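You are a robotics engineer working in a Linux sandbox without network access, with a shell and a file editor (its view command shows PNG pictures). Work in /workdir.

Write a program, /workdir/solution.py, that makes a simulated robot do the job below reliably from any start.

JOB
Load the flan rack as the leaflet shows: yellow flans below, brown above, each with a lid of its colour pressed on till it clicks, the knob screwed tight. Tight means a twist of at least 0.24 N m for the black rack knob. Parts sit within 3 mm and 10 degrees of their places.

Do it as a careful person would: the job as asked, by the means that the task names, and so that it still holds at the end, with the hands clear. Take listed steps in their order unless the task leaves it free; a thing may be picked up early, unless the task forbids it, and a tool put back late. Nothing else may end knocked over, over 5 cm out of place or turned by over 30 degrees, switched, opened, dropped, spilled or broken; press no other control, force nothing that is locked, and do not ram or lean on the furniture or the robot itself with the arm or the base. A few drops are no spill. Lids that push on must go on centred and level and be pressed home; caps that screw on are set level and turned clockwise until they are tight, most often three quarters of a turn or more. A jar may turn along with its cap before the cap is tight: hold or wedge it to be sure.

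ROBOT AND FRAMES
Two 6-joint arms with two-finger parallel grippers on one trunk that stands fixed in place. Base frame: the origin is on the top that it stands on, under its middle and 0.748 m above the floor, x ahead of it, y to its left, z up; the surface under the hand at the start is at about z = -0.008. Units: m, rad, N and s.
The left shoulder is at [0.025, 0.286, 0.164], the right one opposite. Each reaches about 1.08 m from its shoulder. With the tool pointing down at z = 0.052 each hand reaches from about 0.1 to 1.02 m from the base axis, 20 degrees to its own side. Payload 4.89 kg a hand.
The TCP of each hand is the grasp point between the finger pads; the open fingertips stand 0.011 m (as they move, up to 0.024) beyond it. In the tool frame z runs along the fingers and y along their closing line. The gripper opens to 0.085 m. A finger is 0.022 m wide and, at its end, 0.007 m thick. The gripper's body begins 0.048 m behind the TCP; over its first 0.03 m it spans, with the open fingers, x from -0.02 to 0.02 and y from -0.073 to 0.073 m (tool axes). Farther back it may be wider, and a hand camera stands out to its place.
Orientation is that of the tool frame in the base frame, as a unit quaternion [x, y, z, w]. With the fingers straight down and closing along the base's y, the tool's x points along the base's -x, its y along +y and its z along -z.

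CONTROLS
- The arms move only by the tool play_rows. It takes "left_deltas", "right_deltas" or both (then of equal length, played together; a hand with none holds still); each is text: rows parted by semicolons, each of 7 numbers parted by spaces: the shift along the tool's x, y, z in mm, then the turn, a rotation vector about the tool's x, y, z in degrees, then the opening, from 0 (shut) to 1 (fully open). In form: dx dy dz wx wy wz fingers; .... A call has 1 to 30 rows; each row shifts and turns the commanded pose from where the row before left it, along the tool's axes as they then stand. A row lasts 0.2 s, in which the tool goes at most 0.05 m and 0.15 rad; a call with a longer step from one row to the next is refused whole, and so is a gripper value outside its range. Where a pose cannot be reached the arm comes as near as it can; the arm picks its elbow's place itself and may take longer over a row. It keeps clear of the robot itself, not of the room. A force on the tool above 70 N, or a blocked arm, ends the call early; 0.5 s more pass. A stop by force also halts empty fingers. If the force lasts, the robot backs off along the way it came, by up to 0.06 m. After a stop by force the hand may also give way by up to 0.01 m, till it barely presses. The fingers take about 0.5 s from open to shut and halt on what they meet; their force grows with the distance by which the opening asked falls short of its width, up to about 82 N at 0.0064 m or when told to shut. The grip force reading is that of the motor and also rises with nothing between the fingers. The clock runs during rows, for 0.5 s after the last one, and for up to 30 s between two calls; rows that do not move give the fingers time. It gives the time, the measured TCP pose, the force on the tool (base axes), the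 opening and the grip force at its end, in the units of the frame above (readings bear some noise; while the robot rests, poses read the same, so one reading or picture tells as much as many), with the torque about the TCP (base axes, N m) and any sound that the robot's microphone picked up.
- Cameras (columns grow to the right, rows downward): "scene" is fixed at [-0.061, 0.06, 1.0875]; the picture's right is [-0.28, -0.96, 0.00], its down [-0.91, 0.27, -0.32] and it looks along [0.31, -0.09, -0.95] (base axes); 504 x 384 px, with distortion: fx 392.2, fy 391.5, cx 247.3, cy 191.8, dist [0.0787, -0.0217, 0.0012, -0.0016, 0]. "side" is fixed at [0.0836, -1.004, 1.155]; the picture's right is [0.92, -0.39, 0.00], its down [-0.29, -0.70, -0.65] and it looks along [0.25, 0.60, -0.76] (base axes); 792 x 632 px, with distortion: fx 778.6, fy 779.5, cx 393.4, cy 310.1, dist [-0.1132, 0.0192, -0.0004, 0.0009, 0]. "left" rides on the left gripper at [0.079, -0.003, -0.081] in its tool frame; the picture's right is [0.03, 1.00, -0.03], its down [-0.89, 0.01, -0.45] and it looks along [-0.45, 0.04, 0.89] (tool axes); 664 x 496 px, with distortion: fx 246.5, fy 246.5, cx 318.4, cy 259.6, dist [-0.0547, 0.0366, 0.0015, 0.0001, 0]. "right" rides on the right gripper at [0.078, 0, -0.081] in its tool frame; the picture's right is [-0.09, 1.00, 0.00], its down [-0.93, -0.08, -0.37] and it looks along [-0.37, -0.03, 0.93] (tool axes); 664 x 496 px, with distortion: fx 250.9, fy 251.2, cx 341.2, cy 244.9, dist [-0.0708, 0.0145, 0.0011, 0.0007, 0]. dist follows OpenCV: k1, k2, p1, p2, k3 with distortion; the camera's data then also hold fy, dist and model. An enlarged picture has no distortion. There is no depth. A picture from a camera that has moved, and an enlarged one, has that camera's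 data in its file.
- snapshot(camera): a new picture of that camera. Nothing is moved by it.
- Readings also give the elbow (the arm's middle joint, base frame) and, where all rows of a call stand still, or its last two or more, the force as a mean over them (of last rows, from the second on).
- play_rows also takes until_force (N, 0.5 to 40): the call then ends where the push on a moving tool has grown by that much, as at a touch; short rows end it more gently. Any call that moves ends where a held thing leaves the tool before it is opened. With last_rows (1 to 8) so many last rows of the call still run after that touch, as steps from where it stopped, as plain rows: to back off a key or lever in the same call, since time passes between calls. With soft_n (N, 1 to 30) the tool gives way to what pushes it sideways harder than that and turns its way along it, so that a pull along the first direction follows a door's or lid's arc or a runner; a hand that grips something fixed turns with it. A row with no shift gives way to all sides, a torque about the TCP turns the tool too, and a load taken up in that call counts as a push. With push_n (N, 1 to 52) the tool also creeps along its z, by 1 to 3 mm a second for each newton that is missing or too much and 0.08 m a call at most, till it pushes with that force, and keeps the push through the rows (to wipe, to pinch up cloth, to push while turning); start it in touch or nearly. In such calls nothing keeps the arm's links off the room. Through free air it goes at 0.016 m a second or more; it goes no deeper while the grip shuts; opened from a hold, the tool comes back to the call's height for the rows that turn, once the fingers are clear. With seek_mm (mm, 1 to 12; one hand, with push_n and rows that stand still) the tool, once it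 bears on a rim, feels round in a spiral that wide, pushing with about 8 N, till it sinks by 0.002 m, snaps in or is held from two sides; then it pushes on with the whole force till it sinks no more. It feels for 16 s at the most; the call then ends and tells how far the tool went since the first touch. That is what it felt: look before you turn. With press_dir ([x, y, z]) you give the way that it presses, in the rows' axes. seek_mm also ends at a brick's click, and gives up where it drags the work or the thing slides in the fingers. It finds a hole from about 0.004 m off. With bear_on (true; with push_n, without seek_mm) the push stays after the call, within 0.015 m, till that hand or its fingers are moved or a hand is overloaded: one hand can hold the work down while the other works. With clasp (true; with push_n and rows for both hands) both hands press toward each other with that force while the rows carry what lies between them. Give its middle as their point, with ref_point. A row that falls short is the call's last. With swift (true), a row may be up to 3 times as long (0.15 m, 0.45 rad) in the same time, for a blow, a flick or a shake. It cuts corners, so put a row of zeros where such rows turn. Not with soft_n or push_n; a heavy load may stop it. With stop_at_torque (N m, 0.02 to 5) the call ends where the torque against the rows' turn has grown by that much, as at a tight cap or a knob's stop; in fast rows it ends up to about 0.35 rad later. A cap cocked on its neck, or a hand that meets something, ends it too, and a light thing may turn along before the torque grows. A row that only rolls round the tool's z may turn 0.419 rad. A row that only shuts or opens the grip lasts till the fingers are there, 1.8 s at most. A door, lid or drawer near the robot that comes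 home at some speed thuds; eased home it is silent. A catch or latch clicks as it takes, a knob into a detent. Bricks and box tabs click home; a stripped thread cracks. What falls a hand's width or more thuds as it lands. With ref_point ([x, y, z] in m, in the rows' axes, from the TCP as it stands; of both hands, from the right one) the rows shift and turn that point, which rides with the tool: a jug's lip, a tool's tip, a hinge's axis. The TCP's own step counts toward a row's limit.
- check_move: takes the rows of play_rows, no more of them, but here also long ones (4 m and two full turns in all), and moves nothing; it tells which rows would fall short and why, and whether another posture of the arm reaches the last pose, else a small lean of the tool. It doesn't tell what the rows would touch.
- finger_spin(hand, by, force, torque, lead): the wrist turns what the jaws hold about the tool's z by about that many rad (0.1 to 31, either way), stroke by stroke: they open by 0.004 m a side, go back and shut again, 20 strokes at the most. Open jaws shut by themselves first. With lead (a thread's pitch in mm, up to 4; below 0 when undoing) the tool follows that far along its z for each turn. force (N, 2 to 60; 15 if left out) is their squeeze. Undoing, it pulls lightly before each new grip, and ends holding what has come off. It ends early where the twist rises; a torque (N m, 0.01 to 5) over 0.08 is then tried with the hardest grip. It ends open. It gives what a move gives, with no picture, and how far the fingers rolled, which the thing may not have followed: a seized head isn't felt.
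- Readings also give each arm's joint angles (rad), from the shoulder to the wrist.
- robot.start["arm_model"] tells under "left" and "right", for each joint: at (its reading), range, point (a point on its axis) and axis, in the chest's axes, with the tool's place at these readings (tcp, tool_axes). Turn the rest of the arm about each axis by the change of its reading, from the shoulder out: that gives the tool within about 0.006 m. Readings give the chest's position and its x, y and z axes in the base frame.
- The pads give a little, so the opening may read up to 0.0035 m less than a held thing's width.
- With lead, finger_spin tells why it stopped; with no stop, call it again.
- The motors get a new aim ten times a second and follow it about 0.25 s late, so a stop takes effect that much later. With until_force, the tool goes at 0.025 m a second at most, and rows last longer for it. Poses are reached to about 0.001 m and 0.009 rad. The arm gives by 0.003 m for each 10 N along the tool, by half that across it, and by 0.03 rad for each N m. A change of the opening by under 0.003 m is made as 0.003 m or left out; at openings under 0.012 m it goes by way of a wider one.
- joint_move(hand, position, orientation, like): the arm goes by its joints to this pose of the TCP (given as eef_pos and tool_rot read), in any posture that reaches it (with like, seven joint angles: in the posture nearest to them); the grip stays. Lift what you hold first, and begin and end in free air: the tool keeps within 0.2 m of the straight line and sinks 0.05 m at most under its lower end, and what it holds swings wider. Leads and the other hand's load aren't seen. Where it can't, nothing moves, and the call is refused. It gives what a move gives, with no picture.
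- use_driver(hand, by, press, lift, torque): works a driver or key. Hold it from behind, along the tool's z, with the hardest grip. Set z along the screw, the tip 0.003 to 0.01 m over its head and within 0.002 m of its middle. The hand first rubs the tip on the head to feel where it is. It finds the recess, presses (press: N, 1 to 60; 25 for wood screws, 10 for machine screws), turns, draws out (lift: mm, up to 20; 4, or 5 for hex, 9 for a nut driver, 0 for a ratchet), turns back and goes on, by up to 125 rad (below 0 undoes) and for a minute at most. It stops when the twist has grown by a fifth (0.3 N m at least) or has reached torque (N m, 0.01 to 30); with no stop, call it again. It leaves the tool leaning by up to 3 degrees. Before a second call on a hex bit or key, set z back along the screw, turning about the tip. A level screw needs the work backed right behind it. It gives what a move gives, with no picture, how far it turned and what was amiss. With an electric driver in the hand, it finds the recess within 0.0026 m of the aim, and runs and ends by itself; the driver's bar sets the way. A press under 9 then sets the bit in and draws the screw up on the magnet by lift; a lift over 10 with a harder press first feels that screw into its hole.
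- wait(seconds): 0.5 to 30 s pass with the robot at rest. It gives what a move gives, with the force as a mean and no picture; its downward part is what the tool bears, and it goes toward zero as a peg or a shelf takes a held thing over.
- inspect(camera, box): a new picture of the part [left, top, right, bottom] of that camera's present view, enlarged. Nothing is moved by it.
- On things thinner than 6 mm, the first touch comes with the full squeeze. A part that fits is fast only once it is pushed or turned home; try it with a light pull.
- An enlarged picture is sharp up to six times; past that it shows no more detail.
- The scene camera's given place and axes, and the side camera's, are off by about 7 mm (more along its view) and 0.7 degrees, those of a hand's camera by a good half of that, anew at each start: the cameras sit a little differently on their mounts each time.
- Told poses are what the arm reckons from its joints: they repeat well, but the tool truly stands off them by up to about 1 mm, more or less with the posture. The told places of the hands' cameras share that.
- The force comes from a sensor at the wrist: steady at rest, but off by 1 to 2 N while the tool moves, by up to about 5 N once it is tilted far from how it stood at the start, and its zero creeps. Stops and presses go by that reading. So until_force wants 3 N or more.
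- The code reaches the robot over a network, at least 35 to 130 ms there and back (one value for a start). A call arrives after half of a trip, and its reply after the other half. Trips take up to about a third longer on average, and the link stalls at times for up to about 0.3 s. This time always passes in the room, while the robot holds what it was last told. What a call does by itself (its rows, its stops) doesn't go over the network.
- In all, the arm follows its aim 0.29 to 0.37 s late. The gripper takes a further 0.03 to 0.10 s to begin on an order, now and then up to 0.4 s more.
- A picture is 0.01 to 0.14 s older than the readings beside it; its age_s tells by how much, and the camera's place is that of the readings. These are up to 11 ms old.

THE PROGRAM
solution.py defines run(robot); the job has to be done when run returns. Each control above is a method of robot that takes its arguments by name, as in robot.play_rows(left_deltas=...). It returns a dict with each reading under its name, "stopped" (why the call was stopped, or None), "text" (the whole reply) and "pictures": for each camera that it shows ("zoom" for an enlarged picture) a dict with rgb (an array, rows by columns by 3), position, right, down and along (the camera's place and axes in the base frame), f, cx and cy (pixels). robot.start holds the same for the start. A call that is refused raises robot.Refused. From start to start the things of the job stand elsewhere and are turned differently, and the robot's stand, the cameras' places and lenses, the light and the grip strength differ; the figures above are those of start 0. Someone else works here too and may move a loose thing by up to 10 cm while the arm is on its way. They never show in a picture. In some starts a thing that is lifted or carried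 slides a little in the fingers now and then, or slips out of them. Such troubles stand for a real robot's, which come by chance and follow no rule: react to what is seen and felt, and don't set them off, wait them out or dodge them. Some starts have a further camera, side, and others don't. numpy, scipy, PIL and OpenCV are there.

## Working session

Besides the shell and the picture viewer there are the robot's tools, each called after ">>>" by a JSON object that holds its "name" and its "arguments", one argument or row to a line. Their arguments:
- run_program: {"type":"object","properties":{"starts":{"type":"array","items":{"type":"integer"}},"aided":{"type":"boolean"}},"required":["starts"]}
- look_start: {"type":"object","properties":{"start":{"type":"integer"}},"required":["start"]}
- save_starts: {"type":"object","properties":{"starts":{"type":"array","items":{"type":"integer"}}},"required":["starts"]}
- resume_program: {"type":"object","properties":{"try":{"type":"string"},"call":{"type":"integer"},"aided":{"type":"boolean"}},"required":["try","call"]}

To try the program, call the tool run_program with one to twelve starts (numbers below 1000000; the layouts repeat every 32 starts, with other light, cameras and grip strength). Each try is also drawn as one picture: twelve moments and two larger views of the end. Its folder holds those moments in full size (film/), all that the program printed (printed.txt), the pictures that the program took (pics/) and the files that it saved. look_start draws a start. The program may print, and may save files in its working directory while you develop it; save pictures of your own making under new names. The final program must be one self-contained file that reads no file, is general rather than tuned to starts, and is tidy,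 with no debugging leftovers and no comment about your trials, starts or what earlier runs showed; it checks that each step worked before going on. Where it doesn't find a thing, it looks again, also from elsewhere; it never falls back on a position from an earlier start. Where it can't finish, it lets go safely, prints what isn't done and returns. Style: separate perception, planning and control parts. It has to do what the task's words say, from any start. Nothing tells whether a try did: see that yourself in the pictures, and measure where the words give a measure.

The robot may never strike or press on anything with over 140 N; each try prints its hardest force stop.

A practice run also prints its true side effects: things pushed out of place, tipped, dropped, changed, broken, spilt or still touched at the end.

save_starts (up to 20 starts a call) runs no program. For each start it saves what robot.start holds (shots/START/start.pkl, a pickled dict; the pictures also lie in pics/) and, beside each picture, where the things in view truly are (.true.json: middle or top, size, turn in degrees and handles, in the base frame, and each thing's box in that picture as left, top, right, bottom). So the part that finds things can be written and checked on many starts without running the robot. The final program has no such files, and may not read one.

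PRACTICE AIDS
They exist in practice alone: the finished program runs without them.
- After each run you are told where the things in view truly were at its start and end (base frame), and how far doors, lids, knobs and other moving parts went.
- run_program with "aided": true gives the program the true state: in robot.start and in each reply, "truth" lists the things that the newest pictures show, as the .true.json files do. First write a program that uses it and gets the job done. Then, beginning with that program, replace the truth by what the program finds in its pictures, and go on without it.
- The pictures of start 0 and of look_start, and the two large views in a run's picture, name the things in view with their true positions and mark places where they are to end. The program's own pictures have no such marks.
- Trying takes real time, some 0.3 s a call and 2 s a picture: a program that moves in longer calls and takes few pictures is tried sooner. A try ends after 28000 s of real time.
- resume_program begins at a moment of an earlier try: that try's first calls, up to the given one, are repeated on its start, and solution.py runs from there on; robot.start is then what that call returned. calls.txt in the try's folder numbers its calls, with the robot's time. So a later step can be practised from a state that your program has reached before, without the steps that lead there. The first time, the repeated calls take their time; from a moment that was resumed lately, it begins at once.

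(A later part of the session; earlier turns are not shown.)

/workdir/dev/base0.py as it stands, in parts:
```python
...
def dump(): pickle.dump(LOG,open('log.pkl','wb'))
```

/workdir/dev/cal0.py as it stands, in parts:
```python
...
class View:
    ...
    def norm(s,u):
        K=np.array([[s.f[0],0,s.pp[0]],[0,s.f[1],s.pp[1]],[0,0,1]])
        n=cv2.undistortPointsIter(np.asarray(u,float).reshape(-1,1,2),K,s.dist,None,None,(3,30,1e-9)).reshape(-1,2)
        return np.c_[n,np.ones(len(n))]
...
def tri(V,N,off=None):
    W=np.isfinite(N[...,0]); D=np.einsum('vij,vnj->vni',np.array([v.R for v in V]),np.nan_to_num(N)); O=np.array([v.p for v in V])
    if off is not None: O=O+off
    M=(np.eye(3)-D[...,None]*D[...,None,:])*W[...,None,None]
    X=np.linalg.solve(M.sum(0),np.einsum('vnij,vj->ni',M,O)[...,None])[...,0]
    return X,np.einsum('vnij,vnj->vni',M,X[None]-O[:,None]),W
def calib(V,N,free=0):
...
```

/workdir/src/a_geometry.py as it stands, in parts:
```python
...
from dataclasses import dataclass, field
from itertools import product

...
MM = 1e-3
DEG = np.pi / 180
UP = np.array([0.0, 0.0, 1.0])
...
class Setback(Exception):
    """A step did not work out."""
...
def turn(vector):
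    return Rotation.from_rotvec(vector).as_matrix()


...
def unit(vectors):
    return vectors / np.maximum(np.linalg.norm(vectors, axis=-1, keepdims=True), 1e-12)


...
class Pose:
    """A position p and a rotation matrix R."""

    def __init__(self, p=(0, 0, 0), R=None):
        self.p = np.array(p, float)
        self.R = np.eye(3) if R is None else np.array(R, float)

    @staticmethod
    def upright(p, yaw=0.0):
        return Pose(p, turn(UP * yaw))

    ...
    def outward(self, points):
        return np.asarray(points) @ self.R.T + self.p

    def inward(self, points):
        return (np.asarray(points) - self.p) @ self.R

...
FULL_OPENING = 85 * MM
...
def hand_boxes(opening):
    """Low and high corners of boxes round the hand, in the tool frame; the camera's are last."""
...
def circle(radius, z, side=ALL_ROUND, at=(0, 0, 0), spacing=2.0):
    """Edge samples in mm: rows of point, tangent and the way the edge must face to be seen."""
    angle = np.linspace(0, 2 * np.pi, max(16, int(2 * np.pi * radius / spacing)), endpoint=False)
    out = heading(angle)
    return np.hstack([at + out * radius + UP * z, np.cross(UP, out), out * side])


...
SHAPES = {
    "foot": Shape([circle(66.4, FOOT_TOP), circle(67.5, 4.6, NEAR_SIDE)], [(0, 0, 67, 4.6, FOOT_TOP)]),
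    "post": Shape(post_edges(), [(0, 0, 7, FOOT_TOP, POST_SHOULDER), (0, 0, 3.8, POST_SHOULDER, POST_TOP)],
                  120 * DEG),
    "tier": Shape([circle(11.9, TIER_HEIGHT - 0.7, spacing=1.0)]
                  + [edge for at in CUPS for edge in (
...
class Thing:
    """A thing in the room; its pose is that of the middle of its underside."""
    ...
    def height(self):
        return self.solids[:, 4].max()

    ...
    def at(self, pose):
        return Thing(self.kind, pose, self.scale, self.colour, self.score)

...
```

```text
truly, at the start (base frame, m): rack foot middle [0.315, -0.007, 0.064], turned -115.0 degrees; three-cup tier middle [0.564, 0.306, 0.018], turned -85.0 degrees; three-cup tier middle [0.5, -0.35, 0.018], turned -1.0 degrees; egg flan middle [0.399, 0.325, 0.018], turned 10.0 degrees; egg flan middle [0.386, 0.136, 0.018], turned -7.0 degrees; egg flan middle [0.334, 0.336, 0.018], turned -160.0 degrees; coffee flan middle [0.309, 0.247, 0.018], turned -166.0 degrees; coffee flan middle [0.421, 0.21, 0.018], turned -92.0 degrees; coffee flan middle [0.287, 0.135, 0.021], turned -26.0 degrees; spoked lid guard middle [0.451, 0.013, 0.0], turned -99.0 degrees; yellow flan lid middle [0.237, -0.309, 0.003], turned -84.0 degrees; yellow flan lid middle [0.33, -0.346, 0.003], turned -165.0 degrees; yellow flan lid middle [0.236, -0.188, 0.003], turned 113.0 degrees; brown flan lid middle [0.312, -0.272, 0.003], turned -23.0 degrees; brown flan lid middle [0.147, -0.25, -0.002], turned -120.0 degrees; brown flan lid middle [0.315, -0.193, 0.003], turned 176.0 degrees
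truly, at the end (base frame, m): rack foot middle [0.315, -0.007, 0.064], turned -115.0 degrees; three-cup tier middle [0.564, 0.306, 0.018], turned -85.0 degrees; three-cup tier middle [0.5, -0.35, 0.018], turned -1.0 degrees; egg flan middle [0.399, 0.325, 0.018], turned 10.0 degrees; egg flan middle [0.386, 0.136, 0.018], turned -7.0 degrees; egg flan middle [0.334, 0.336, 0.018], turned -160.0 degrees; coffee flan middle [0.309, 0.247, 0.018], turned -166.0 degrees; coffee flan middle [0.421, 0.21, 0.018], turned -92.0 degrees; coffee flan middle [0.287, 0.135, 0.021], turned -26.0 degrees; spoked lid guard middle [0.451, 0.013, 0.0], turned -99.0 degrees; yellow flan lid middle [0.237, -0.309, 0.003], turned -84.0 degrees; yellow flan lid middle [0.33, -0.346, 0.003], turned -165.0 degrees; yellow flan lid middle [0.236, -0.188, 0.003], turned 113.0 degrees; brown flan lid middle [0.312, -0.272, 0.003], turned -23.0 degrees; brown flan lid middle [0.147, -0.25, -0.002], turned -120.0 degrees; brown flan lid middle [0.315, -0.193, 0.003], turned 176.0 degrees
178, 0.0, 1.752, 1.312, 1.578, -0.033]
zoom right 215.8138643099916 (498, 664, 3) 556.6 None
right [ 0.3996 -0.2728  0.2769] [-0.4  0.7  0. ] [0.04 0.11 0.25] [0.264, -0.234, 0.0, 1.969, 1.641, 1.908, -1.288]
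zoom right 220.82803307035434 (498, 664, 3) 551.1 None
right [ 0.3583 -0.1832  0.2665] [-0.1  0.3 -0. ] [ 0.07  0.17 -0.  ] [0.382, -0.372, 0.0, 2.121, 1.894, 1.676, -2.505]
zoom right 236.26539994842227 (498, 664, 3) 525.5 None
right [ 0.3067 -0.0982  0.2334] [ 0.4  0.4 -0.5] [ 0.15 -0.11 -0.02] [0.611, -0.305, 0.0, 2.173, 2.037, 1.62, 0.258]
zoom right 296.53763638937033 (498, 664, 3) 401.0 None
right [ 0.3483 -0.0858  0.257 ] [0.2 0.  0.1] [ 0.07 -0.21 -0.03] [0.351, -0.258, 0.0, 2.079, 1.883, 1.232, 1.759]
zoom right 239.5715961989012 (498, 664, 3) 517.6 None
right t 25.8 p [ 0.399  -0.4198  0.3202] err [-1.   0.2  0.2] [0.11 0.   0.11] F [-0.1  0.4 -0.3] T [-0.06 -0.02 -0.01] w 0.0851 0.0
left [0.4153 0.3    0.3216] [-0.   0.   0.3] [-0.11 -0.18 -0.01] [-0.033, -0.18, 0.0, 1.754, 1.316, 1.581, -0.031]
zoom left 230.91105246547022 (498, 664, 3) 534.6 None
left [0.4003 0.2736 0.277 ] [0.3 0.1 0.1] [ 0.09  0.11 -0.07] [0.26, -0.234, 0.0, 1.967, 1.639, 1.909, -1.293]
zoom left 230.37160243481486 (498, 664, 3) 560.5 None
left [0.358  0.183  0.2664] [-0.4 -0.5 -0.1] [ 0.17  0.21 -0.11] [0.384, -0.37, 0.0, 2.119, 1.892, 1.679, -2.501]
zoom left 253.2266624999808 (498, 664, 3) 510.8 None
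left [0.3061 0.0983 0.2337] [-0.2 -0.3 -0.2] [-0.11  0.12  0.01] [0.611, -0.305, 0.0, 2.169, 2.032, 1.618, 0.258]
zoom left 321.8321049103034 (498, 664, 3) 396.8 None
left [0.348  0.0858 0.257 ] [-0.1 -0.   0.1] [ 0.07  0.03 -0.18] [0.349, -0.26, 0.0, 2.08, 1.885, 1.227, 1.759]
zoom left 254.63003834743913 (498, 664, 3) 512.0 None
left t 48.1 p [0.3989 0.4203 0.3199] err [-1.1  0.3 -0.1] [0.23 0.   0.11] F [ 0.1 -0.5 -0.2] T [0.07 0.01 0.  ] w 0.0851 0.1
{'stopped': None, 'text': "right hand would fall short: row 1, 2 (row 1: the arm would meet the robot's body; short by 0.111 m and 0.0 rad; no clear posture reaches the last pose from here; it does with the tool turned by [-0.192, 0.192, 0.0] rad about the base axes)", 'right hand would fall short': "row 1, 2 (row 1: the arm would meet the robot's body; short by 0.111 m and 0.0 rad; no clear posture reaches the last pose from here; it does with the tool turned by [-0.192, 0.192, 0.0] rad about the base axes)", 'pictures': {}}
{'stopped': None, 'text': 'every row is in reach', 'every row is in reach': '', 'pictures': {}}

start 24: the program ran to its end; ended at 49 s after 36 calls; force stops 0; side effects: none; picture: runs/006_start24/film.png
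truly, at the start (base frame, m): rack foot middle [0.29, -0.077, 0.067], turned -98.0 degrees; three-cup tier middle [0.53, 0.163, 0.019], turned -80.0 degrees; three-cup tier middle [0.491, -0.442, 0.019], turned 160.0 degrees; egg flan middle [0.313, 0.221, 0.019], turned 144.0 degrees; egg flan middle [0.262, 0.079, 0.019], turned -179.0 degrees; egg flan middle [0.389, 0.061, 0.019], turned -53.0 degrees; coffee flan middle [0.385, 0.22, 0.019], turned -51.0 degrees; coffee flan middle [0.398, 0.149, 0.019], turned -111.0 degrees; coffee flan middle [0.305, 0.135, 0.019], turned -167.0 degrees; spoked lid guard middle [0.451, -0.097, 0.001], turned -112.0 degrees; yellow flan lid middle [0.25, -0.445, 0.004], turned -55.0 degrees; yellow flan lid middle [0.327, -0.365, 0.004], turned 155.0 degrees; yellow flan lid middle [0.22, -0.284, 0.004], turned -79.0 degrees; brown flan lid middle [0.355, -0.466, 0.008], turned -172.0 degrees; brown flan lid middle [0.236, -0.348, 0.004], turned -22.0 degrees; brown flan lid middle [0.292, -0.237, 0.008], turned 14.0 degrees
truly, at the end (base frame, m): rack foot middle [0.29, -0.077, 0.067], turned -98.0 degrees; three-cup tier middle [0.53, 0.163, 0.019], turned -80.0 degrees; three-cup tier middle [0.491, -0.442, 0.019], turned 160.0 degrees; egg flan middle [0.313, 0.221, 0.019], turned 144.0 degrees; egg flan middle [0.262, 0.079, 0.019], turned -179.0 degrees; egg flan middle [0.389, 0.061, 0.019], turned -53.0 degrees; coffee flan middle [0.385, 0.22, 0.019], turned -51.0 degrees; coffee flan middle [0.398, 0.149, 0.019], turned -111.0 degrees; coffee flan middle [0.305, 0.135, 0.019], turned -167.0 degrees; spoked lid guard middle [0.451, -0.097, 0.001], turned -112.0 degrees; yellow flan lid middle [0.25, -0.445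, 0.004], turned -55.0 degrees; yellow flan lid middle [0.327, -0.365, 0.004], turned 155.0 degrees; yellow flan lid middle [0.22, -0.284, 0.004], turned -79.0 degrees; brown flan lid middle [0.355, -0.466, 0.008], turned -172.0 degrees; brown flan lid middle [0.236, -0.348, 0.004], turned -22.0 degrees; brown flan lid middle [0.292, -0.237, 0.008], turned 14.0 degrees
0, 1.752, 1.316, 1.581, -0.033]
zoom right 195.68568343253435 (498, 664, 3) 557.5 None
right [ 0.4001 -0.2733  0.2767] [ 0.1  0.2 -0.2] [-0.07  0.11 -0.09] [0.262, -0.234, 0.0, 1.967, 1.639, 1.908, -1.295]
zoom right 202.43271935251877 (498, 664, 3) 538.5 None
right [ 0.3589 -0.1835  0.266 ] [ 0.5  0.  -0.5] [-0.32 -0.    0.21] [0.384, -0.365, 0.0, 2.117, 1.887, 1.679, -2.499]
zoom right 211.54193155498163 (498, 664, 3) 528.7 None
right [ 0.3069 -0.0984  0.2343] [0.6 0.2 0.4] [ 0.1   0.12 -0.12] [0.609, -0.305, 0.0, 2.169, 2.032, 1.616, 0.255]
zoom right 259.8255094488987 (498, 664, 3) 420.0 None
right [ 0.348  -0.0861  0.2569] [-0.1 -0.3  0. ] [0.19 0.13 0.06] [0.347, -0.258, 0.0, 2.079, 1.88, 1.223, 1.752]
zoom right 215.8993517907753 (498, 664, 3) 518.0 None
right t 26.3 p [ 0.3988 -0.42    0.3202] err [-1.2  0.   0.2] [-0.23  0.23  0.  ] F [ 0.   0.8 -0.1] T [-0.12 -0.01  0.  ] w 0.0853 0.1
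left [0.4153 0.3003 0.321 ] [-0.   0.3 -0.3] [ 0.23 -0.07  0.03] [-0.037, -0.18, 0.0, 1.754, 1.314, 1.578, -0.035]
zoom left 162.2736065822525 (498, 664, 3) 574.1 None
left [0.4    0.2736 0.2762] [ 0.   0.1 -0.7] [ 0.09 -0.05 -0.07] [0.26, -0.232, 0.0, 1.969, 1.641, 1.908, -1.293]
zoom left 169.10479714851724 (498, 664, 3) 548.6 None
left [0.3586 0.1836 0.2658] [ 0.2  0.1 -0.7] [0.04 0.19 0.13] [0.38, -0.37, 0.0, 2.122, 1.894, 1.676, -2.508]
zoom left 176.08744770944637 (498, 664, 3) 540.3 None
left [0.3063 0.0988 0.2332] [-0.   0.2 -0.7] [-0.18 -0.22 -0.09] [0.611, -0.307, 0.0, 2.175, 2.037, 1.621, 0.26]
zoom left 215.98111180612023 (498, 664, 3) 432.6 None
left [0.3481 0.0861 0.2561] [ 0.   0.3 -0.8] [ 0.14 -0.22 -0.26] [0.351, -0.26, 0.0, 2.082, 1.887, 1.23, 1.761]
zoom left 180.1302111704289 (498, 664, 3) 526.2 None
left t 48.9 p [0.3989 0.4205 0.3192] err [-1.1  0.5 -0.8] [ 0.11  0.11 -0.23] F [-0.8 -0.6  0.2] T [ 0.08 -0.12  0.  ] w 0.0853 0.1
{'stopped': None, 'text': "right hand would fall short: row 1, 2 (row 1: the arm would meet the robot's body; short by 0.111 m and 0.0 rad; no clear posture reaches the last pose from here; it does with the tool turned by [-0.192, 0.192, 0.0] rad about the base axes)", 'right hand would fall short': "row 1, 2 (row 1: the arm would meet the robot's body; short by 0.111 m and 0.0 rad; no clear posture reaches the last pose from here; it does with the tool turned by [-0.192, 0.192, 0.0] rad about the base axes)", 'pictures': {}}
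{'stopped': None, 'text': 'every row is in reach', 'every row is in reach': '', 'pictures': {}}

start 29: the program ran to its end; ended at 48 s after 36 calls; force stops 0; side effects: none; picture: runs/006_start29/film.png
truly, at the start (base frame, m): rack foot middle [0.268, -0.106, 0.074], turned -108.0 degrees; three-cup tier middle [0.54, 0.181, 0.026], turned -33.0 degrees; three-cup tier middle [0.503, -0.486, 0.026], turned -162.0 degrees; egg flan middle [0.384, 0.214, 0.025], turned -168.0 degrees; egg flan middle [0.379, 0.131, 0.025], turned -151.0 degrees; egg flan middle [0.275, 0.208, 0.025], turned 125.0 degrees; coffee flan middle [0.35, 0.014, 0.025], turned 67.0 degrees; coffee flan middle [0.286, 0.129, 0.025], turned 92.0 degrees; coffee flan middle [0.267, 0.054, 0.025], turned -127.0 degrees; spoked lid guard middle [0.427, -0.102, 0.007], turned -95.0 degrees; yellow flan lid middle [0.243, -0.33, 0.01], turned -51.0 degrees; yellow flan lid middle [0.291, -0.469, 0.01], turned -141.0 degrees; yellow flan lid middle [0.261, -0.251, 0.01], turned 99.0 degrees; brown flan lid middle [0.229, -0.434, 0.01], turned -34.0 degrees; brown flan lid middle [0.313, -0.354, 0.01], turned 24.0 degrees; brown flan lid middle [0.324, -0.279, 0.01], turned -153.0 degrees
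truly, at the end (base frame, m): rack foot middle [0.268, -0.106, 0.074], turned -108.0 degrees; three-cup tier middle [0.54, 0.181, 0.026], turned -33.0 degrees; three-cup tier middle [0.503, -0.486, 0.026], turned -162.0 degrees; egg flan middle [0.384, 0.214, 0.025], turned -168.0 degrees; egg flan middle [0.379, 0.131, 0.025], turned -151.0 degrees; egg flan middle [0.275, 0.208, 0.025], turned 125.0 degrees; coffee flan middle [0.35, 0.014, 0.025], turned 67.0 degrees; coffee flan middle [0.286, 0.129, 0.025], turned 92.0 degrees; coffee flan middle [0.267, 0.054, 0.025], turned -127.0 degrees; spoked lid guard middle [0.427, -0.102, 0.007], turned -95.0 degrees; yellow flan lid middle [0.243, -0.33, 0.01], turned -51.0 degrees; yellow flan lid middle [0.291, -0.469, 0.01], turned -141.0 degrees; yellow flan lid middle [0.261, -0.251, 0.01], turned 99.0 degrees; brown flan lid middle [0.229, -0.434, 0.01], turned -34.0 degrees; brown flan lid middle [0.313, -0.354, 0.01], turned 24.0 degrees; brown flan lid middle [0.324, -0.279, 0.01], turned -153.0 degrees
-0.033, -0.178, 0.0, 1.751, 1.312, 1.578, -0.033]
zoom right 242.64061916510516 (498, 664, 3) 526.1 None
right [ 0.4005 -0.2733  0.2769] [0.5 0.2 0. ] [-0.2   0.19  0.21] [0.262, -0.23, 0.0, 1.963, 1.635, 1.909, -1.288]
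zoom right 246.31185957652644 (498, 664, 3) 526.7 None
right [ 0.3585 -0.1828  0.2667] [0.1 0.7 0.2] [-0.09 -0.04  0.1 ] [0.384, -0.367, 0.0, 2.115, 1.888, 1.677, -2.501]
zoom right 258.721339418666 (498, 664, 3) 524.4 None
right [ 0.3066 -0.098   0.2341] [0.3 0.6 0.2] [0.03 0.1  0.35] [0.609, -0.305, 0.0, 2.169, 2.032, 1.616, 0.26]
zoom right 321.8134369230476 (498, 664, 3) 409.3 None
right [ 0.3486 -0.0857  0.2572] [0.5 0.1 0.3] [0.02 0.28 0.03] [0.347, -0.26, 0.0, 2.08, 1.883, 1.225, 1.758]
zoom right 262.99974802091197 (498, 664, 3) 513.5 None
right t 25.9 p [ 0.3989 -0.4205  0.3203] err [-1.1 -0.5  0.3] [-0.11  0.11  0.11] F [ 1.1 -0.1 -0.5] T [-0.02  0.13  0.  ] w 0.0851 0.2
left [0.4151 0.3002 0.3214] [-0.2  0.2  0.1] [-0.01 -0.3   0.11] [-0.033, -0.182, 0.0, 1.754, 1.318, 1.58, -0.035]
zoom left 229.44533582527654 (498, 664, 3) 562.3 None
left [0.3996 0.2735 0.2771] [-0.4  0.   0.2] [ 0.12 -0.05 -0.23] [0.262, -0.234, 0.0, 1.967, 1.637, 1.908, -1.29]
zoom left 237.97473991047903 (498, 664, 3) 546.3 None
left [0.3578 0.1833 0.2665] [-0.6 -0.2 -0. ] [ 0.29  0.34 -0.32] [0.386, -0.37, 0.0, 2.119, 1.89, 1.682, -2.496]
zoom left 252.4844611534649 (498, 664, 3) 531.0 None
left [0.3063 0.0987 0.2335] [-0.   0.1 -0.4] [0.  0.1 0. ] [0.607, -0.307, 0.0, 2.173, 2.033, 1.614, 0.255]
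zoom left 312.5825819984245 (498, 664, 3) 412.8 None
left [0.3475 0.0857 0.2572] [-0.6 -0.1  0.3] [ 0.06 -0.23  0.22] [0.353, -0.26, 0.0, 2.079, 1.883, 1.23, 1.756]
zoom left 256.96038163481967 (498, 664, 3) 519.9 None
left t 47.6 p [0.399  0.4202 0.3204] err [-1.   0.2  0.4] [-0.11  0.    0.  ] F [-0.6 -0.1  0. ] T [ 0.03 -0.08  0.  ] w 0.0851 0.1
{'stopped': None, 'text': "right hand would fall short: row 1, 2 (row 1: the arm would meet the robot's body; short by 0.111 m and 0.0 rad; no clear posture reaches the last pose from here; it does with the tool turned by [-0.192, 0.192, 0.0] rad about the base axes)", 'right hand would fall short': "row 1, 2 (row 1: the arm would meet the robot's body; short by 0.111 m and 0.0 rad; no clear posture reaches the last pose from here; it does with the tool turned by [-0.192, 0.192, 0.0] rad about the base axes)", 'pictures': {}}
{'stopped': None, 'text': 'every row is in reach', 'every row is in reach': '', 'pictures': {}}
```

```bash
cd /workdir; cat > src/b_perception.py <<'E'

# ======================================================================================
# Perception: camera views, calibration, and matching the shapes' edges to pictures
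# ======================================================================================

class View:
    """A picture and the camera that took it; a hand camera also knows its own hand."""

    def __init__(self, picture, mount_error=Pose(), hand=None, opening=FULL_OPENING):
        axes = np.column_stack([picture["right"], picture["down"], picture["along"]])
        self.told = Pose(picture["position"], Rotation.from_matrix(axes).as_matrix())
        self.camera = self.told @ mount_error
        self.rgb = np.ascontiguousarray(picture["rgb"], np.uint8)
        self.size = np.array(self.rgb.shape[1::-1])
        self.focal = np.array([picture["f"], picture.get("fy", picture["f"])])
        self.middle = np.array([picture["cx"], picture["cy"]])
        self.distortion = np.array(picture.get("dist", np.zeros(5)))[:4]
        self.hand, self.opening = hand, opening
        self.tones = cv2.GaussianBlur(np.log(self.rgb.astype(np.float32) + 20), (0, 0), 0.8)

    def project(self, points):
        local = self.camera.inward(points)
        depth = np.maximum(local[..., 2], 1 * MM)
        x, y = local[..., 0] / depth, local[..., 1] / depth
        k1, k2, p1, p2 = self.distortion
        r2 = x * x + y * y
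        radial = 1 + k1 * r2 + k2 * r2 * r2
        bent = np.stack([x * radial + 2 * p1 * x * y + p2 * (r2 + 2 * x * x),
                         y * radial + 2 * p2 * x * y + p1 * (r2 + 2 * y * y)], -1)
        return np.where((r2 < 2)[..., None], bent * self.focal + self.middle, -1e3)

    def sample(self, image, pixels):
        pixels = np.asarray(pixels, np.float32)
        values = cv2.remap(image, pixels.reshape(len(pixels), -1, 2), None, cv2.INTER_LINEAR,
                           borderMode=cv2.BORDER_REPLICATE)
        return values.reshape(*pixels.shape[:-1], -1)

    @cached_property
    def clear(self):
        """The part of the picture that the hand does not cover."""
        mask = np.zeros(self.rgb.shape[:2], np.uint8)
        mask[3:-3, 3:-3] = 255
        if self.hand is not None:
            for low, high in hand_boxes(self.opening)[:7]:
                local = self.camera.inward(self.hand.outward(list(product(*zip(low - 1 * MM, high + 1 * MM)))))
                flat = local[:, :2] / np.maximum(local[:, 2:], 1 * MM)
                r2 = np.minimum((flat ** 2).sum(1, keepdims=True), 1)
                pixels = flat * (1 + self.distortion[0] * r2) * self.focal + self.middle
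                cv2.fillConvexPoly(mask, cv2.convexHull(pixels.astype(np.int32)), 0)
        return mask

    def sees(self, points, others=()):
        """Which points lie in the picture, hidden neither by the hand nor by the other things."""
        seen = self.sample(self.clear, self.project(points))[..., 0] > 128
        for other in others:
            seen &= ~hidden_by(other, points, self.camera.p)
        return seen


def hidden_by(thing, points, eye):
    """Which points the thing's solids hide from the eye; a solid does not hide its own surface."""
    start = thing.pose.inward(points)
    ray = thing.pose.inward(eye) - start
    hidden = np.zeros(len(points), bool)
    for x, y, radius, bottom, top in thing.solids:
        offset = start[:, :2] - (x, y)
        rise = np.maximum(ray[:, 2], 1e-6)
        enter, leave = np.maximum((bottom - start[:, 2]) / rise, 0), np.minimum((top - start[:, 2]) / rise, 1)
        nearest = -(offset * ray[:, :2]).sum(1) / np.maximum((ray[:, :2] ** 2).sum(1), 1e-12)
        miss = np.linalg.norm(offset + np.clip(nearest, enter, leave)[:, None] * ray[:, :2], axis=1)
        own = (np.linalg.norm(offset, axis=1) < radius + 1.5 * MM) & (start[:, 2] > bottom + 0.1 * MM)
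        hidden |= (leave > enter) & (miss < radius + 0.5 * MM) & ~own
    return hidden


def ground_grid(centre, half, step):
    x, y = (c + np.arange(-round(h / step), round(h / step) + 1) * step
            for c, h in zip(centre[:2], np.broadcast_to(half, 2)))
    return np.stack(np.meshgrid(x, y, [centre[2]]), -1)[:, :, 0]


def track_marks(views, centre):
    """Sight lines (view, mark, xyz in the camera's axes) to marks near the table; zero if unseen."""
    step, window = 0.7 * MM, (31, 31)
    grid = ground_grid(centre, 0.22, step)
    maps = []
    for view in views:
        grey = view.sample(view.tones, view.project(grid)).mean(2)
        grey -= cv2.GaussianBlur(grey, (0, 0), 5)
        grey /= np.sqrt(cv2.GaussianBlur(grey * grey, (0, 0), 8) + 0.008 ** 2)
        maps.append(np.clip(128 + 50 * grey * view.sees(grid), 0, 255).astype(np.uint8))
    marks = cv2.goodFeaturesToTrack(maps[0], 700, 0.01, 12, blockSize=15)
    if marks is None:
        raise Setback("the table shows no marks to calibrate a camera by")
    sights = np.zeros((len(views), len(marks), 3))
    for view, image, sight in zip(views, maps, sights):
        found, ok, _ = cv2.calcOpticalFlowPyrLK(maps[0], image, marks, None, winSize=window, maxLevel=3)
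        for k in np.flatnonzero(ok):
            a, b = (cv2.getRectSubPix(m, window, at[k, 0].tolist()) for m, at in ((maps[0], marks), (image, found)))
            if b.std() > 5 and cv2.matchTemplate(a, b, cv2.TM_CCOEFF_NORMED)[0, 0] > 0.8:
                sight[k] = unit(view.camera.inward(grid[0, 0] + np.append(found[k, 0], 0) * step))
    return sights[:, sights.any(2).sum(0) >= 3]


def calibrate(views, centre):
    """How a hand camera truly sits on its mount, and the table's height, from views of the table."""
    sights = track_marks(views, centre)
    seen = sights.any(2)
    if seen.shape[1] < 15:
        raise Setback("too few marks on the table to calibrate a camera by")

    def intersect(x):
        cameras = [view.told @ Pose(x[:3], turn(x[3:])) for view in views]
        eyes = np.array([camera.p for camera in cameras])
        rays = np.einsum("vij,vnj->vni", [camera.R for camera in cameras], sights)
        across = (np.eye(3) - rays[..., None] * rays[..., None, :]) * seen[..., None, None]
        marks = np.linalg.solve(across.sum(0), np.einsum("vnij,vj->ni", across, eyes)[..., None])[..., 0]
        return marks, np.einsum("vnij,vnj->vni", across, unit(marks - eyes[:, None]))

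    def residuals(x):
        return np.concatenate([intersect(x)[1][seen].ravel() / 1e-3, x[:3] / (10 * MM), x[3:] / DEG])

    x = least_squares(residuals, np.zeros(6), loss="soft_l1", x_scale=1e-3).x
    x = least_squares(residuals, x, loss="cauchy", x_scale=1e-3).x
    marks, misses = intersect(x)
    heights = marks[np.linalg.norm(misses, axis=2).max(0) < 3e-3, 2]
    if len(heights) < 10:
        raise Setback("the views of a hand camera do not agree")
    close = np.abs(heights - heights[:, None]) < 1 * MM
    return Pose(x[:3], turn(x[3:])), np.median(heights[close[close.sum(1).argmax()]])


def edge_directions(views, grid, step):
    """Mean over the views of the edges' doubled directions, laid onto a level grid."""
    total, count = np.zeros((*grid.shape[:2], 2), np.float32), np.zeros(grid.shape[:2], np.float32)
    for view in views:
        cell = step * view.focal[0] / max(view.camera.p[2] - grid[0, 0, 2], 0.03)
        tones = view.sample(cv2.GaussianBlur(view.tones, (0, 0), 0.5 * cell), view.project(grid))
        gx, gy = (cv2.Sobel(tones, cv2.CV_32F, k, 1 - k, scale=1 / 8) for k in (1, 0))
        xx, yy, xy = (gx * gx).sum(2), (gy * gy).sum(2), (gx * gy).sum(2)
        seen = view.sees(grid)
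        total += np.stack([xx - yy, 2 * xy], -1) * (seen / (xx + yy + 0.04 ** 2))[..., None]
        count += seen
    return total / np.maximum(count, min(len(views), 1.5))[..., None]


def scan(views, kind, centre, half, step, scale=1.0, count=1):
    """The best matches for a level thing whose underside lies at the centre's height."""
    shape = SHAPES[kind]
    grid = ground_grid(centre, half, step)
    level = np.abs(shape.tangents[:, 2]) < 0.1
    if len(views) == 1:
        level &= shape.facing @ (views[0].camera.p - centre) >= 0
    layers = [(level & (shape.points[:, 2] == z), edge_directions(views, grid + UP * z * scale, step))
              for z in np.unique(shape.points[level, 2])]
    reach = int(np.linalg.norm(shape.points[:, :2], axis=1).max() * scale / step) + 2
    yaws = np.arange(0, shape.period, 1.5 / reach) if shape.period else [0.0]
    best, best_yaw = np.full(grid.shape[:2], -1, np.float32), np.zeros(grid.shape[:2])
    for yaw in yaws:
        cells = np.rint(shape.points @ turn(UP * yaw).T * scale / step).astype(int) + reach
        doubled = 2 * (np.arctan2(shape.tangents[:, 1], shape.tangents[:, 0]) + yaw)
        score = np.zeros_like(best)
        for (chosen, directions), (k, wave) in product(layers, enumerate((np.cos, np.sin))):
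            kernel = np.zeros((2 * reach + 1, 2 * reach + 1), np.float32)
            np.add.at(kernel, (cells[chosen, 1], cells[chosen, 0]), -wave(doubled[chosen]) / level.sum())
            score += cv2.filter2D(directions[..., k], -1, kernel, borderType=cv2.BORDER_CONSTANT)
        best_yaw[score > best] = yaw
        best = np.maximum(best, score)
    found = []
    for _ in range(count):
        cell = np.unravel_index(best.argmax(), best.shape)
        found.append(Thing(kind, Pose.upright(grid[cell], best_yaw[cell]), scale, score=float(best[cell])))
        cv2.circle(best, (int(cell[1]), int(cell[0])), reach, -1, -1)
    return found

E
sed -i 's/^from itertools import product/from functools import cached_property\nfrom itertools import product/' src/a_geometry.py
cat > dev/lib.py <<'E'
import glob,pickle,json,sys,time,re
for _f in sorted(glob.glob('/workdir/src/*.py')): exec(compile(open(_f).read(),_f,'exec'))
np.set_printoptions(precision=2,suppress=True,linewidth=200)
def truth(s):
    T={}
    for f in glob.glob(f'/workdir/shots/{s%32}/pics/*.true.json'):
        for t in json.load(open(f))['things']: T[(t['name'],tuple(t['centre']))]=t
    out=[]
    sc=np.mean([t['size'][0]/.1349*.5+t['size'][2]/.1482*.5 for t in T.values() if t['name']=='rack foot'])
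    for t in T.values():
        k=t['name'].split()[-1]; c='' if k not in('flan','lid') else 'yellow' if t['name'].split()[0] in('egg','yellow') else 'brown'
        out.append(Thing(k,Pose.upright([*t['centre'][:2],t['foot_top_z'][0]],t['yaw']*DEG),sc,c,t['tilt']))
    return out
def mont(ims,cols,w,out='/workdir/dev/m.png'):
    h=int(w*ims[0].shape[0]/ims[0].shape[1]); ims=[cv2.resize(i,(w,h),interpolation=cv2.INTER_AREA) for i in ims]
    while len(ims)%cols: ims.append(np.zeros_like(ims[0]))
    cv2.imwrite(out,np.vstack([np.hstack(ims[i:i+cols]) for i in range(0,len(ims),cols)])[:,:,::-1])
def logview(e,m=Pose()): return View(e['pic'],m,Pose(e['p'],Rotation.from_quat(e['q']).as_matrix()),e['w'])
E
cat > dev/t1.py <<'E'
from lib import *
out={}
for s in [0, 3, 6, 11, 15, 17, 19, 21, 24, 29]:
    L=pickle.load(open(f'runs/006_start{s}/log.pkl','rb')); z=[t for t in truth(s) if t.kind=='foot'][0].pose.p[2]
    for side,sg in (('right',-1),('left',1)):
        r=[]
        for zoom in (False,True):
            V=[logview(e) for e in L if e['side']==side and e['tag'].endswith('_z')==zoom]; c=np.array([.33,sg*.14,0])
            n=track_marks(V,c).any(2).sum(1)
            m,h=calibrate(V,c); r.append(m.outward([0,.03,.13])-[0,.03,.13]); r.append(np.array([h-z])); r.append(np.array([n.min(),n.max()])/1e3)
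        out[s,side]=(m.p,m.R,h)
        print(s,side,*[a*1e3 for a in r])
pickle.dump(out,open('dev/cal6.pkl','wb'))
E
time python3 dev/t1.py
```

```text
0 right [-2.99  3.7   2.74] [0.29] [292. 421.] [-3.34  3.16  2.89] [0.06] [264. 412.]
0 left [ 0.68 -2.29  1.19] [-1.55] [231. 352.] [ 0.13 -2.6   1.28] [-2.02] [201. 306.]
3 right [-1.93  1.4  -1.24] [0.29] [219. 395.] [-2.25  1.69 -1.43] [1.01] [235. 371.]
3 left [ 0.78 -2.62 -2.55] [-0.33] [246. 414.] [ 0.39 -3.18 -2.39] [-0.71] [234. 328.]
6 right [-1.03  3.74 -1.94] [0.42] [321. 457.] [-1.47  3.31 -1.4 ] [0.15] [259. 377.]
6 left [-1.87  1.07 -4.85] [0.92] [233. 393.] [-2.41  0.47 -4.6 ] [0.1] [234. 335.]
11 right [ 4.07  4.23 -4.5 ] [-0.37] [251. 355.] [ 3.45  3.65 -4.32] [-0.21] [213. 309.]
11 left [ 0.42 -0.89  8.51] [0.21] [273. 441.] [ 0.07 -1.49  8.82] [-0.44] [203. 311.]
15 right [2.31 1.11 2.38] [0.02] [282. 401.] [1.82 0.7  2.42] [-0.03] [242. 329.]
15 left [-2.12 -2.07  5.52] [0.51] [211. 374.] [-2.6  -2.5   5.69] [0.09] [160. 283.]
17 right [ 1.26  1.51 -6.42] [-0.58] [160. 267.] [ 1.19  0.81 -5.99] [-0.94] [180. 267.]
17 left [-0.26 -0.39 -1.65] [0.42] [ 71. 126.] [-1.21 -1.35 -0.98] [-1.02] [ 81. 136.]
19 right [ 3.58  0.13 -0.23] [0.49] [160. 283.] [ 3.28 -0.14 -0.15] [0.49] [146. 241.]
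19 left [-0.6   1.06 -5.64] [0.79] [234. 458.] [-1.14  0.37 -5.35] [0.02] [185. 350.]
21 right [ 3.13 -0.56 -5.35] [-0.05] [ 73. 133.] [ 3.   -1.35 -4.68] [-0.6] [ 74. 139.]
21 left [-7.75  3.88  2.28] [0.92] [178. 316.] [-8.2   3.48  2.7 ] [-0.16] [122. 243.]
24 right [3.44 3.47 1.12] [1.25] [107. 220.] [3.07 3.29 1.58] [1.12] [ 65. 143.]
24 left [-1.88  0.6   2.51] [-0.17] [162. 327.] [-2.37  0.06  3.  ] [-0.93] [113. 228.]
29 right [-3.51  0.78  1.3 ] [-0.33] [282. 429.] [-3.73  0.33  1.62] [-0.82] [251. 413.]
29 left [-2.69  2.05  2.69] [0.89] [207. 414.] [-3.17  1.53  2.96] [0.51] [215. 342.]
real	1m5.031s
user	1m12.064s
sys	0m3.467s
```

```bash
cd /workdir; cat > dev/t2.py <<'E'
from lib import *
def cmp(a,b):
    # where do b's pixels lie in a, vs. predicted (in a's pixels)
    H,W=b.rgb.shape[:2]; k=a.focal[0]/b.focal[0]*1.5
    u,v=np.meshgrid(np.arange(20,W-20,1/k),np.arange(20,H-20,1/k)); px=np.stack([u,v],-1)
    P=b.camera.outward(np.concatenate([(px-b.middle)/b.focal,np.ones_like(u)[...,None]],-1)*0.3)
    A=a.sample(a.tones,a.project(P)).mean(2); B=b.sample(cv2.GaussianBlur(b.tones,(0,0),1.3/k),px).mean(2)
    cc,M=cv2.findTransformECC(B,A,np.eye(2,3,dtype=np.float32),cv2.MOTION_AFFINE,(3,100,1e-7),None,1)
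    c=np.array([A.shape[1]/2,A.shape[0]/2,1]); return np.r_[(M@c-c[:2])/1.5,(np.diag(M)-1)*1e3,b.focal[0]/a.focal[0]]
L=pickle.load(open('runs/004_start8/log.pkl','rb'))
for i,j in ((0,1),(14,15),(14,16),(15,16),(20,21),(21,22),(24,25),(27,28),(29,30),(35,36),(61,62)): print(i,j,cmp(logview(L[i]),logview(L[j])))
for s in (0,3,15,21):
    L=pickle.load(open(f'runs/006_start{s}/log.pkl','rb'))
    print(s,*[cmp(logview(L[i]),logview(L[i+1])) for i in (0,6,10)])
E
python3 dev/t2.py
```

```text
0 1 [-0.34 -0.37 -0.16  3.78  2.21]
14 15 [-0.47  0.14  3.94  6.24  2.84]
14 16 [ -16.14   22.44  708.74 1718.12    7.85]
15 16 [-0.63 -0.1   3.71 11.39  2.76]
20 21 [-0.35 -0.09  3.16  3.8   2.62]
21 22 [ -0.3    0.44  -1.75 -19.27   2.76]
24 25 [-0.22 -0.14  1.27  5.44  2.96]
27 28 [-0.45 -1.01 -4.3  16.52  3.17]
29 30 [-0.2  -0.06  0.71  3.12  2.54]
35 36 [  0.4   -2.     2.64 -77.74   6.02]
61 62 [-0.28 -0.28 -4.27  0.11  4.67]
0 [-0.15 -0.21  1.01  1.23  2.24] [-0.21 -0.29  0.65  0.1   1.69] [-0.16 -0.31  1.48  0.87  2.31]
3 [-0.14 -0.19  1.49  2.45  2.24] [-0.21 -0.23  0.18 -0.38  1.71] [-0.15 -0.07  0.48  1.22  2.29]
15 [-0.18 -0.45  1.55  2.42  1.55] [-0.25 -0.28 -0.06 -1.44  1.38] [-0.17 -0.23  1.84  0.8   2.21]
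21 [-0.22 -0.27  0.81  1.57  2.17] [-0.12 -0.14  0.32 -0.8   1.56] [-0.14 -0.23  1.84  0.81  1.94]
```

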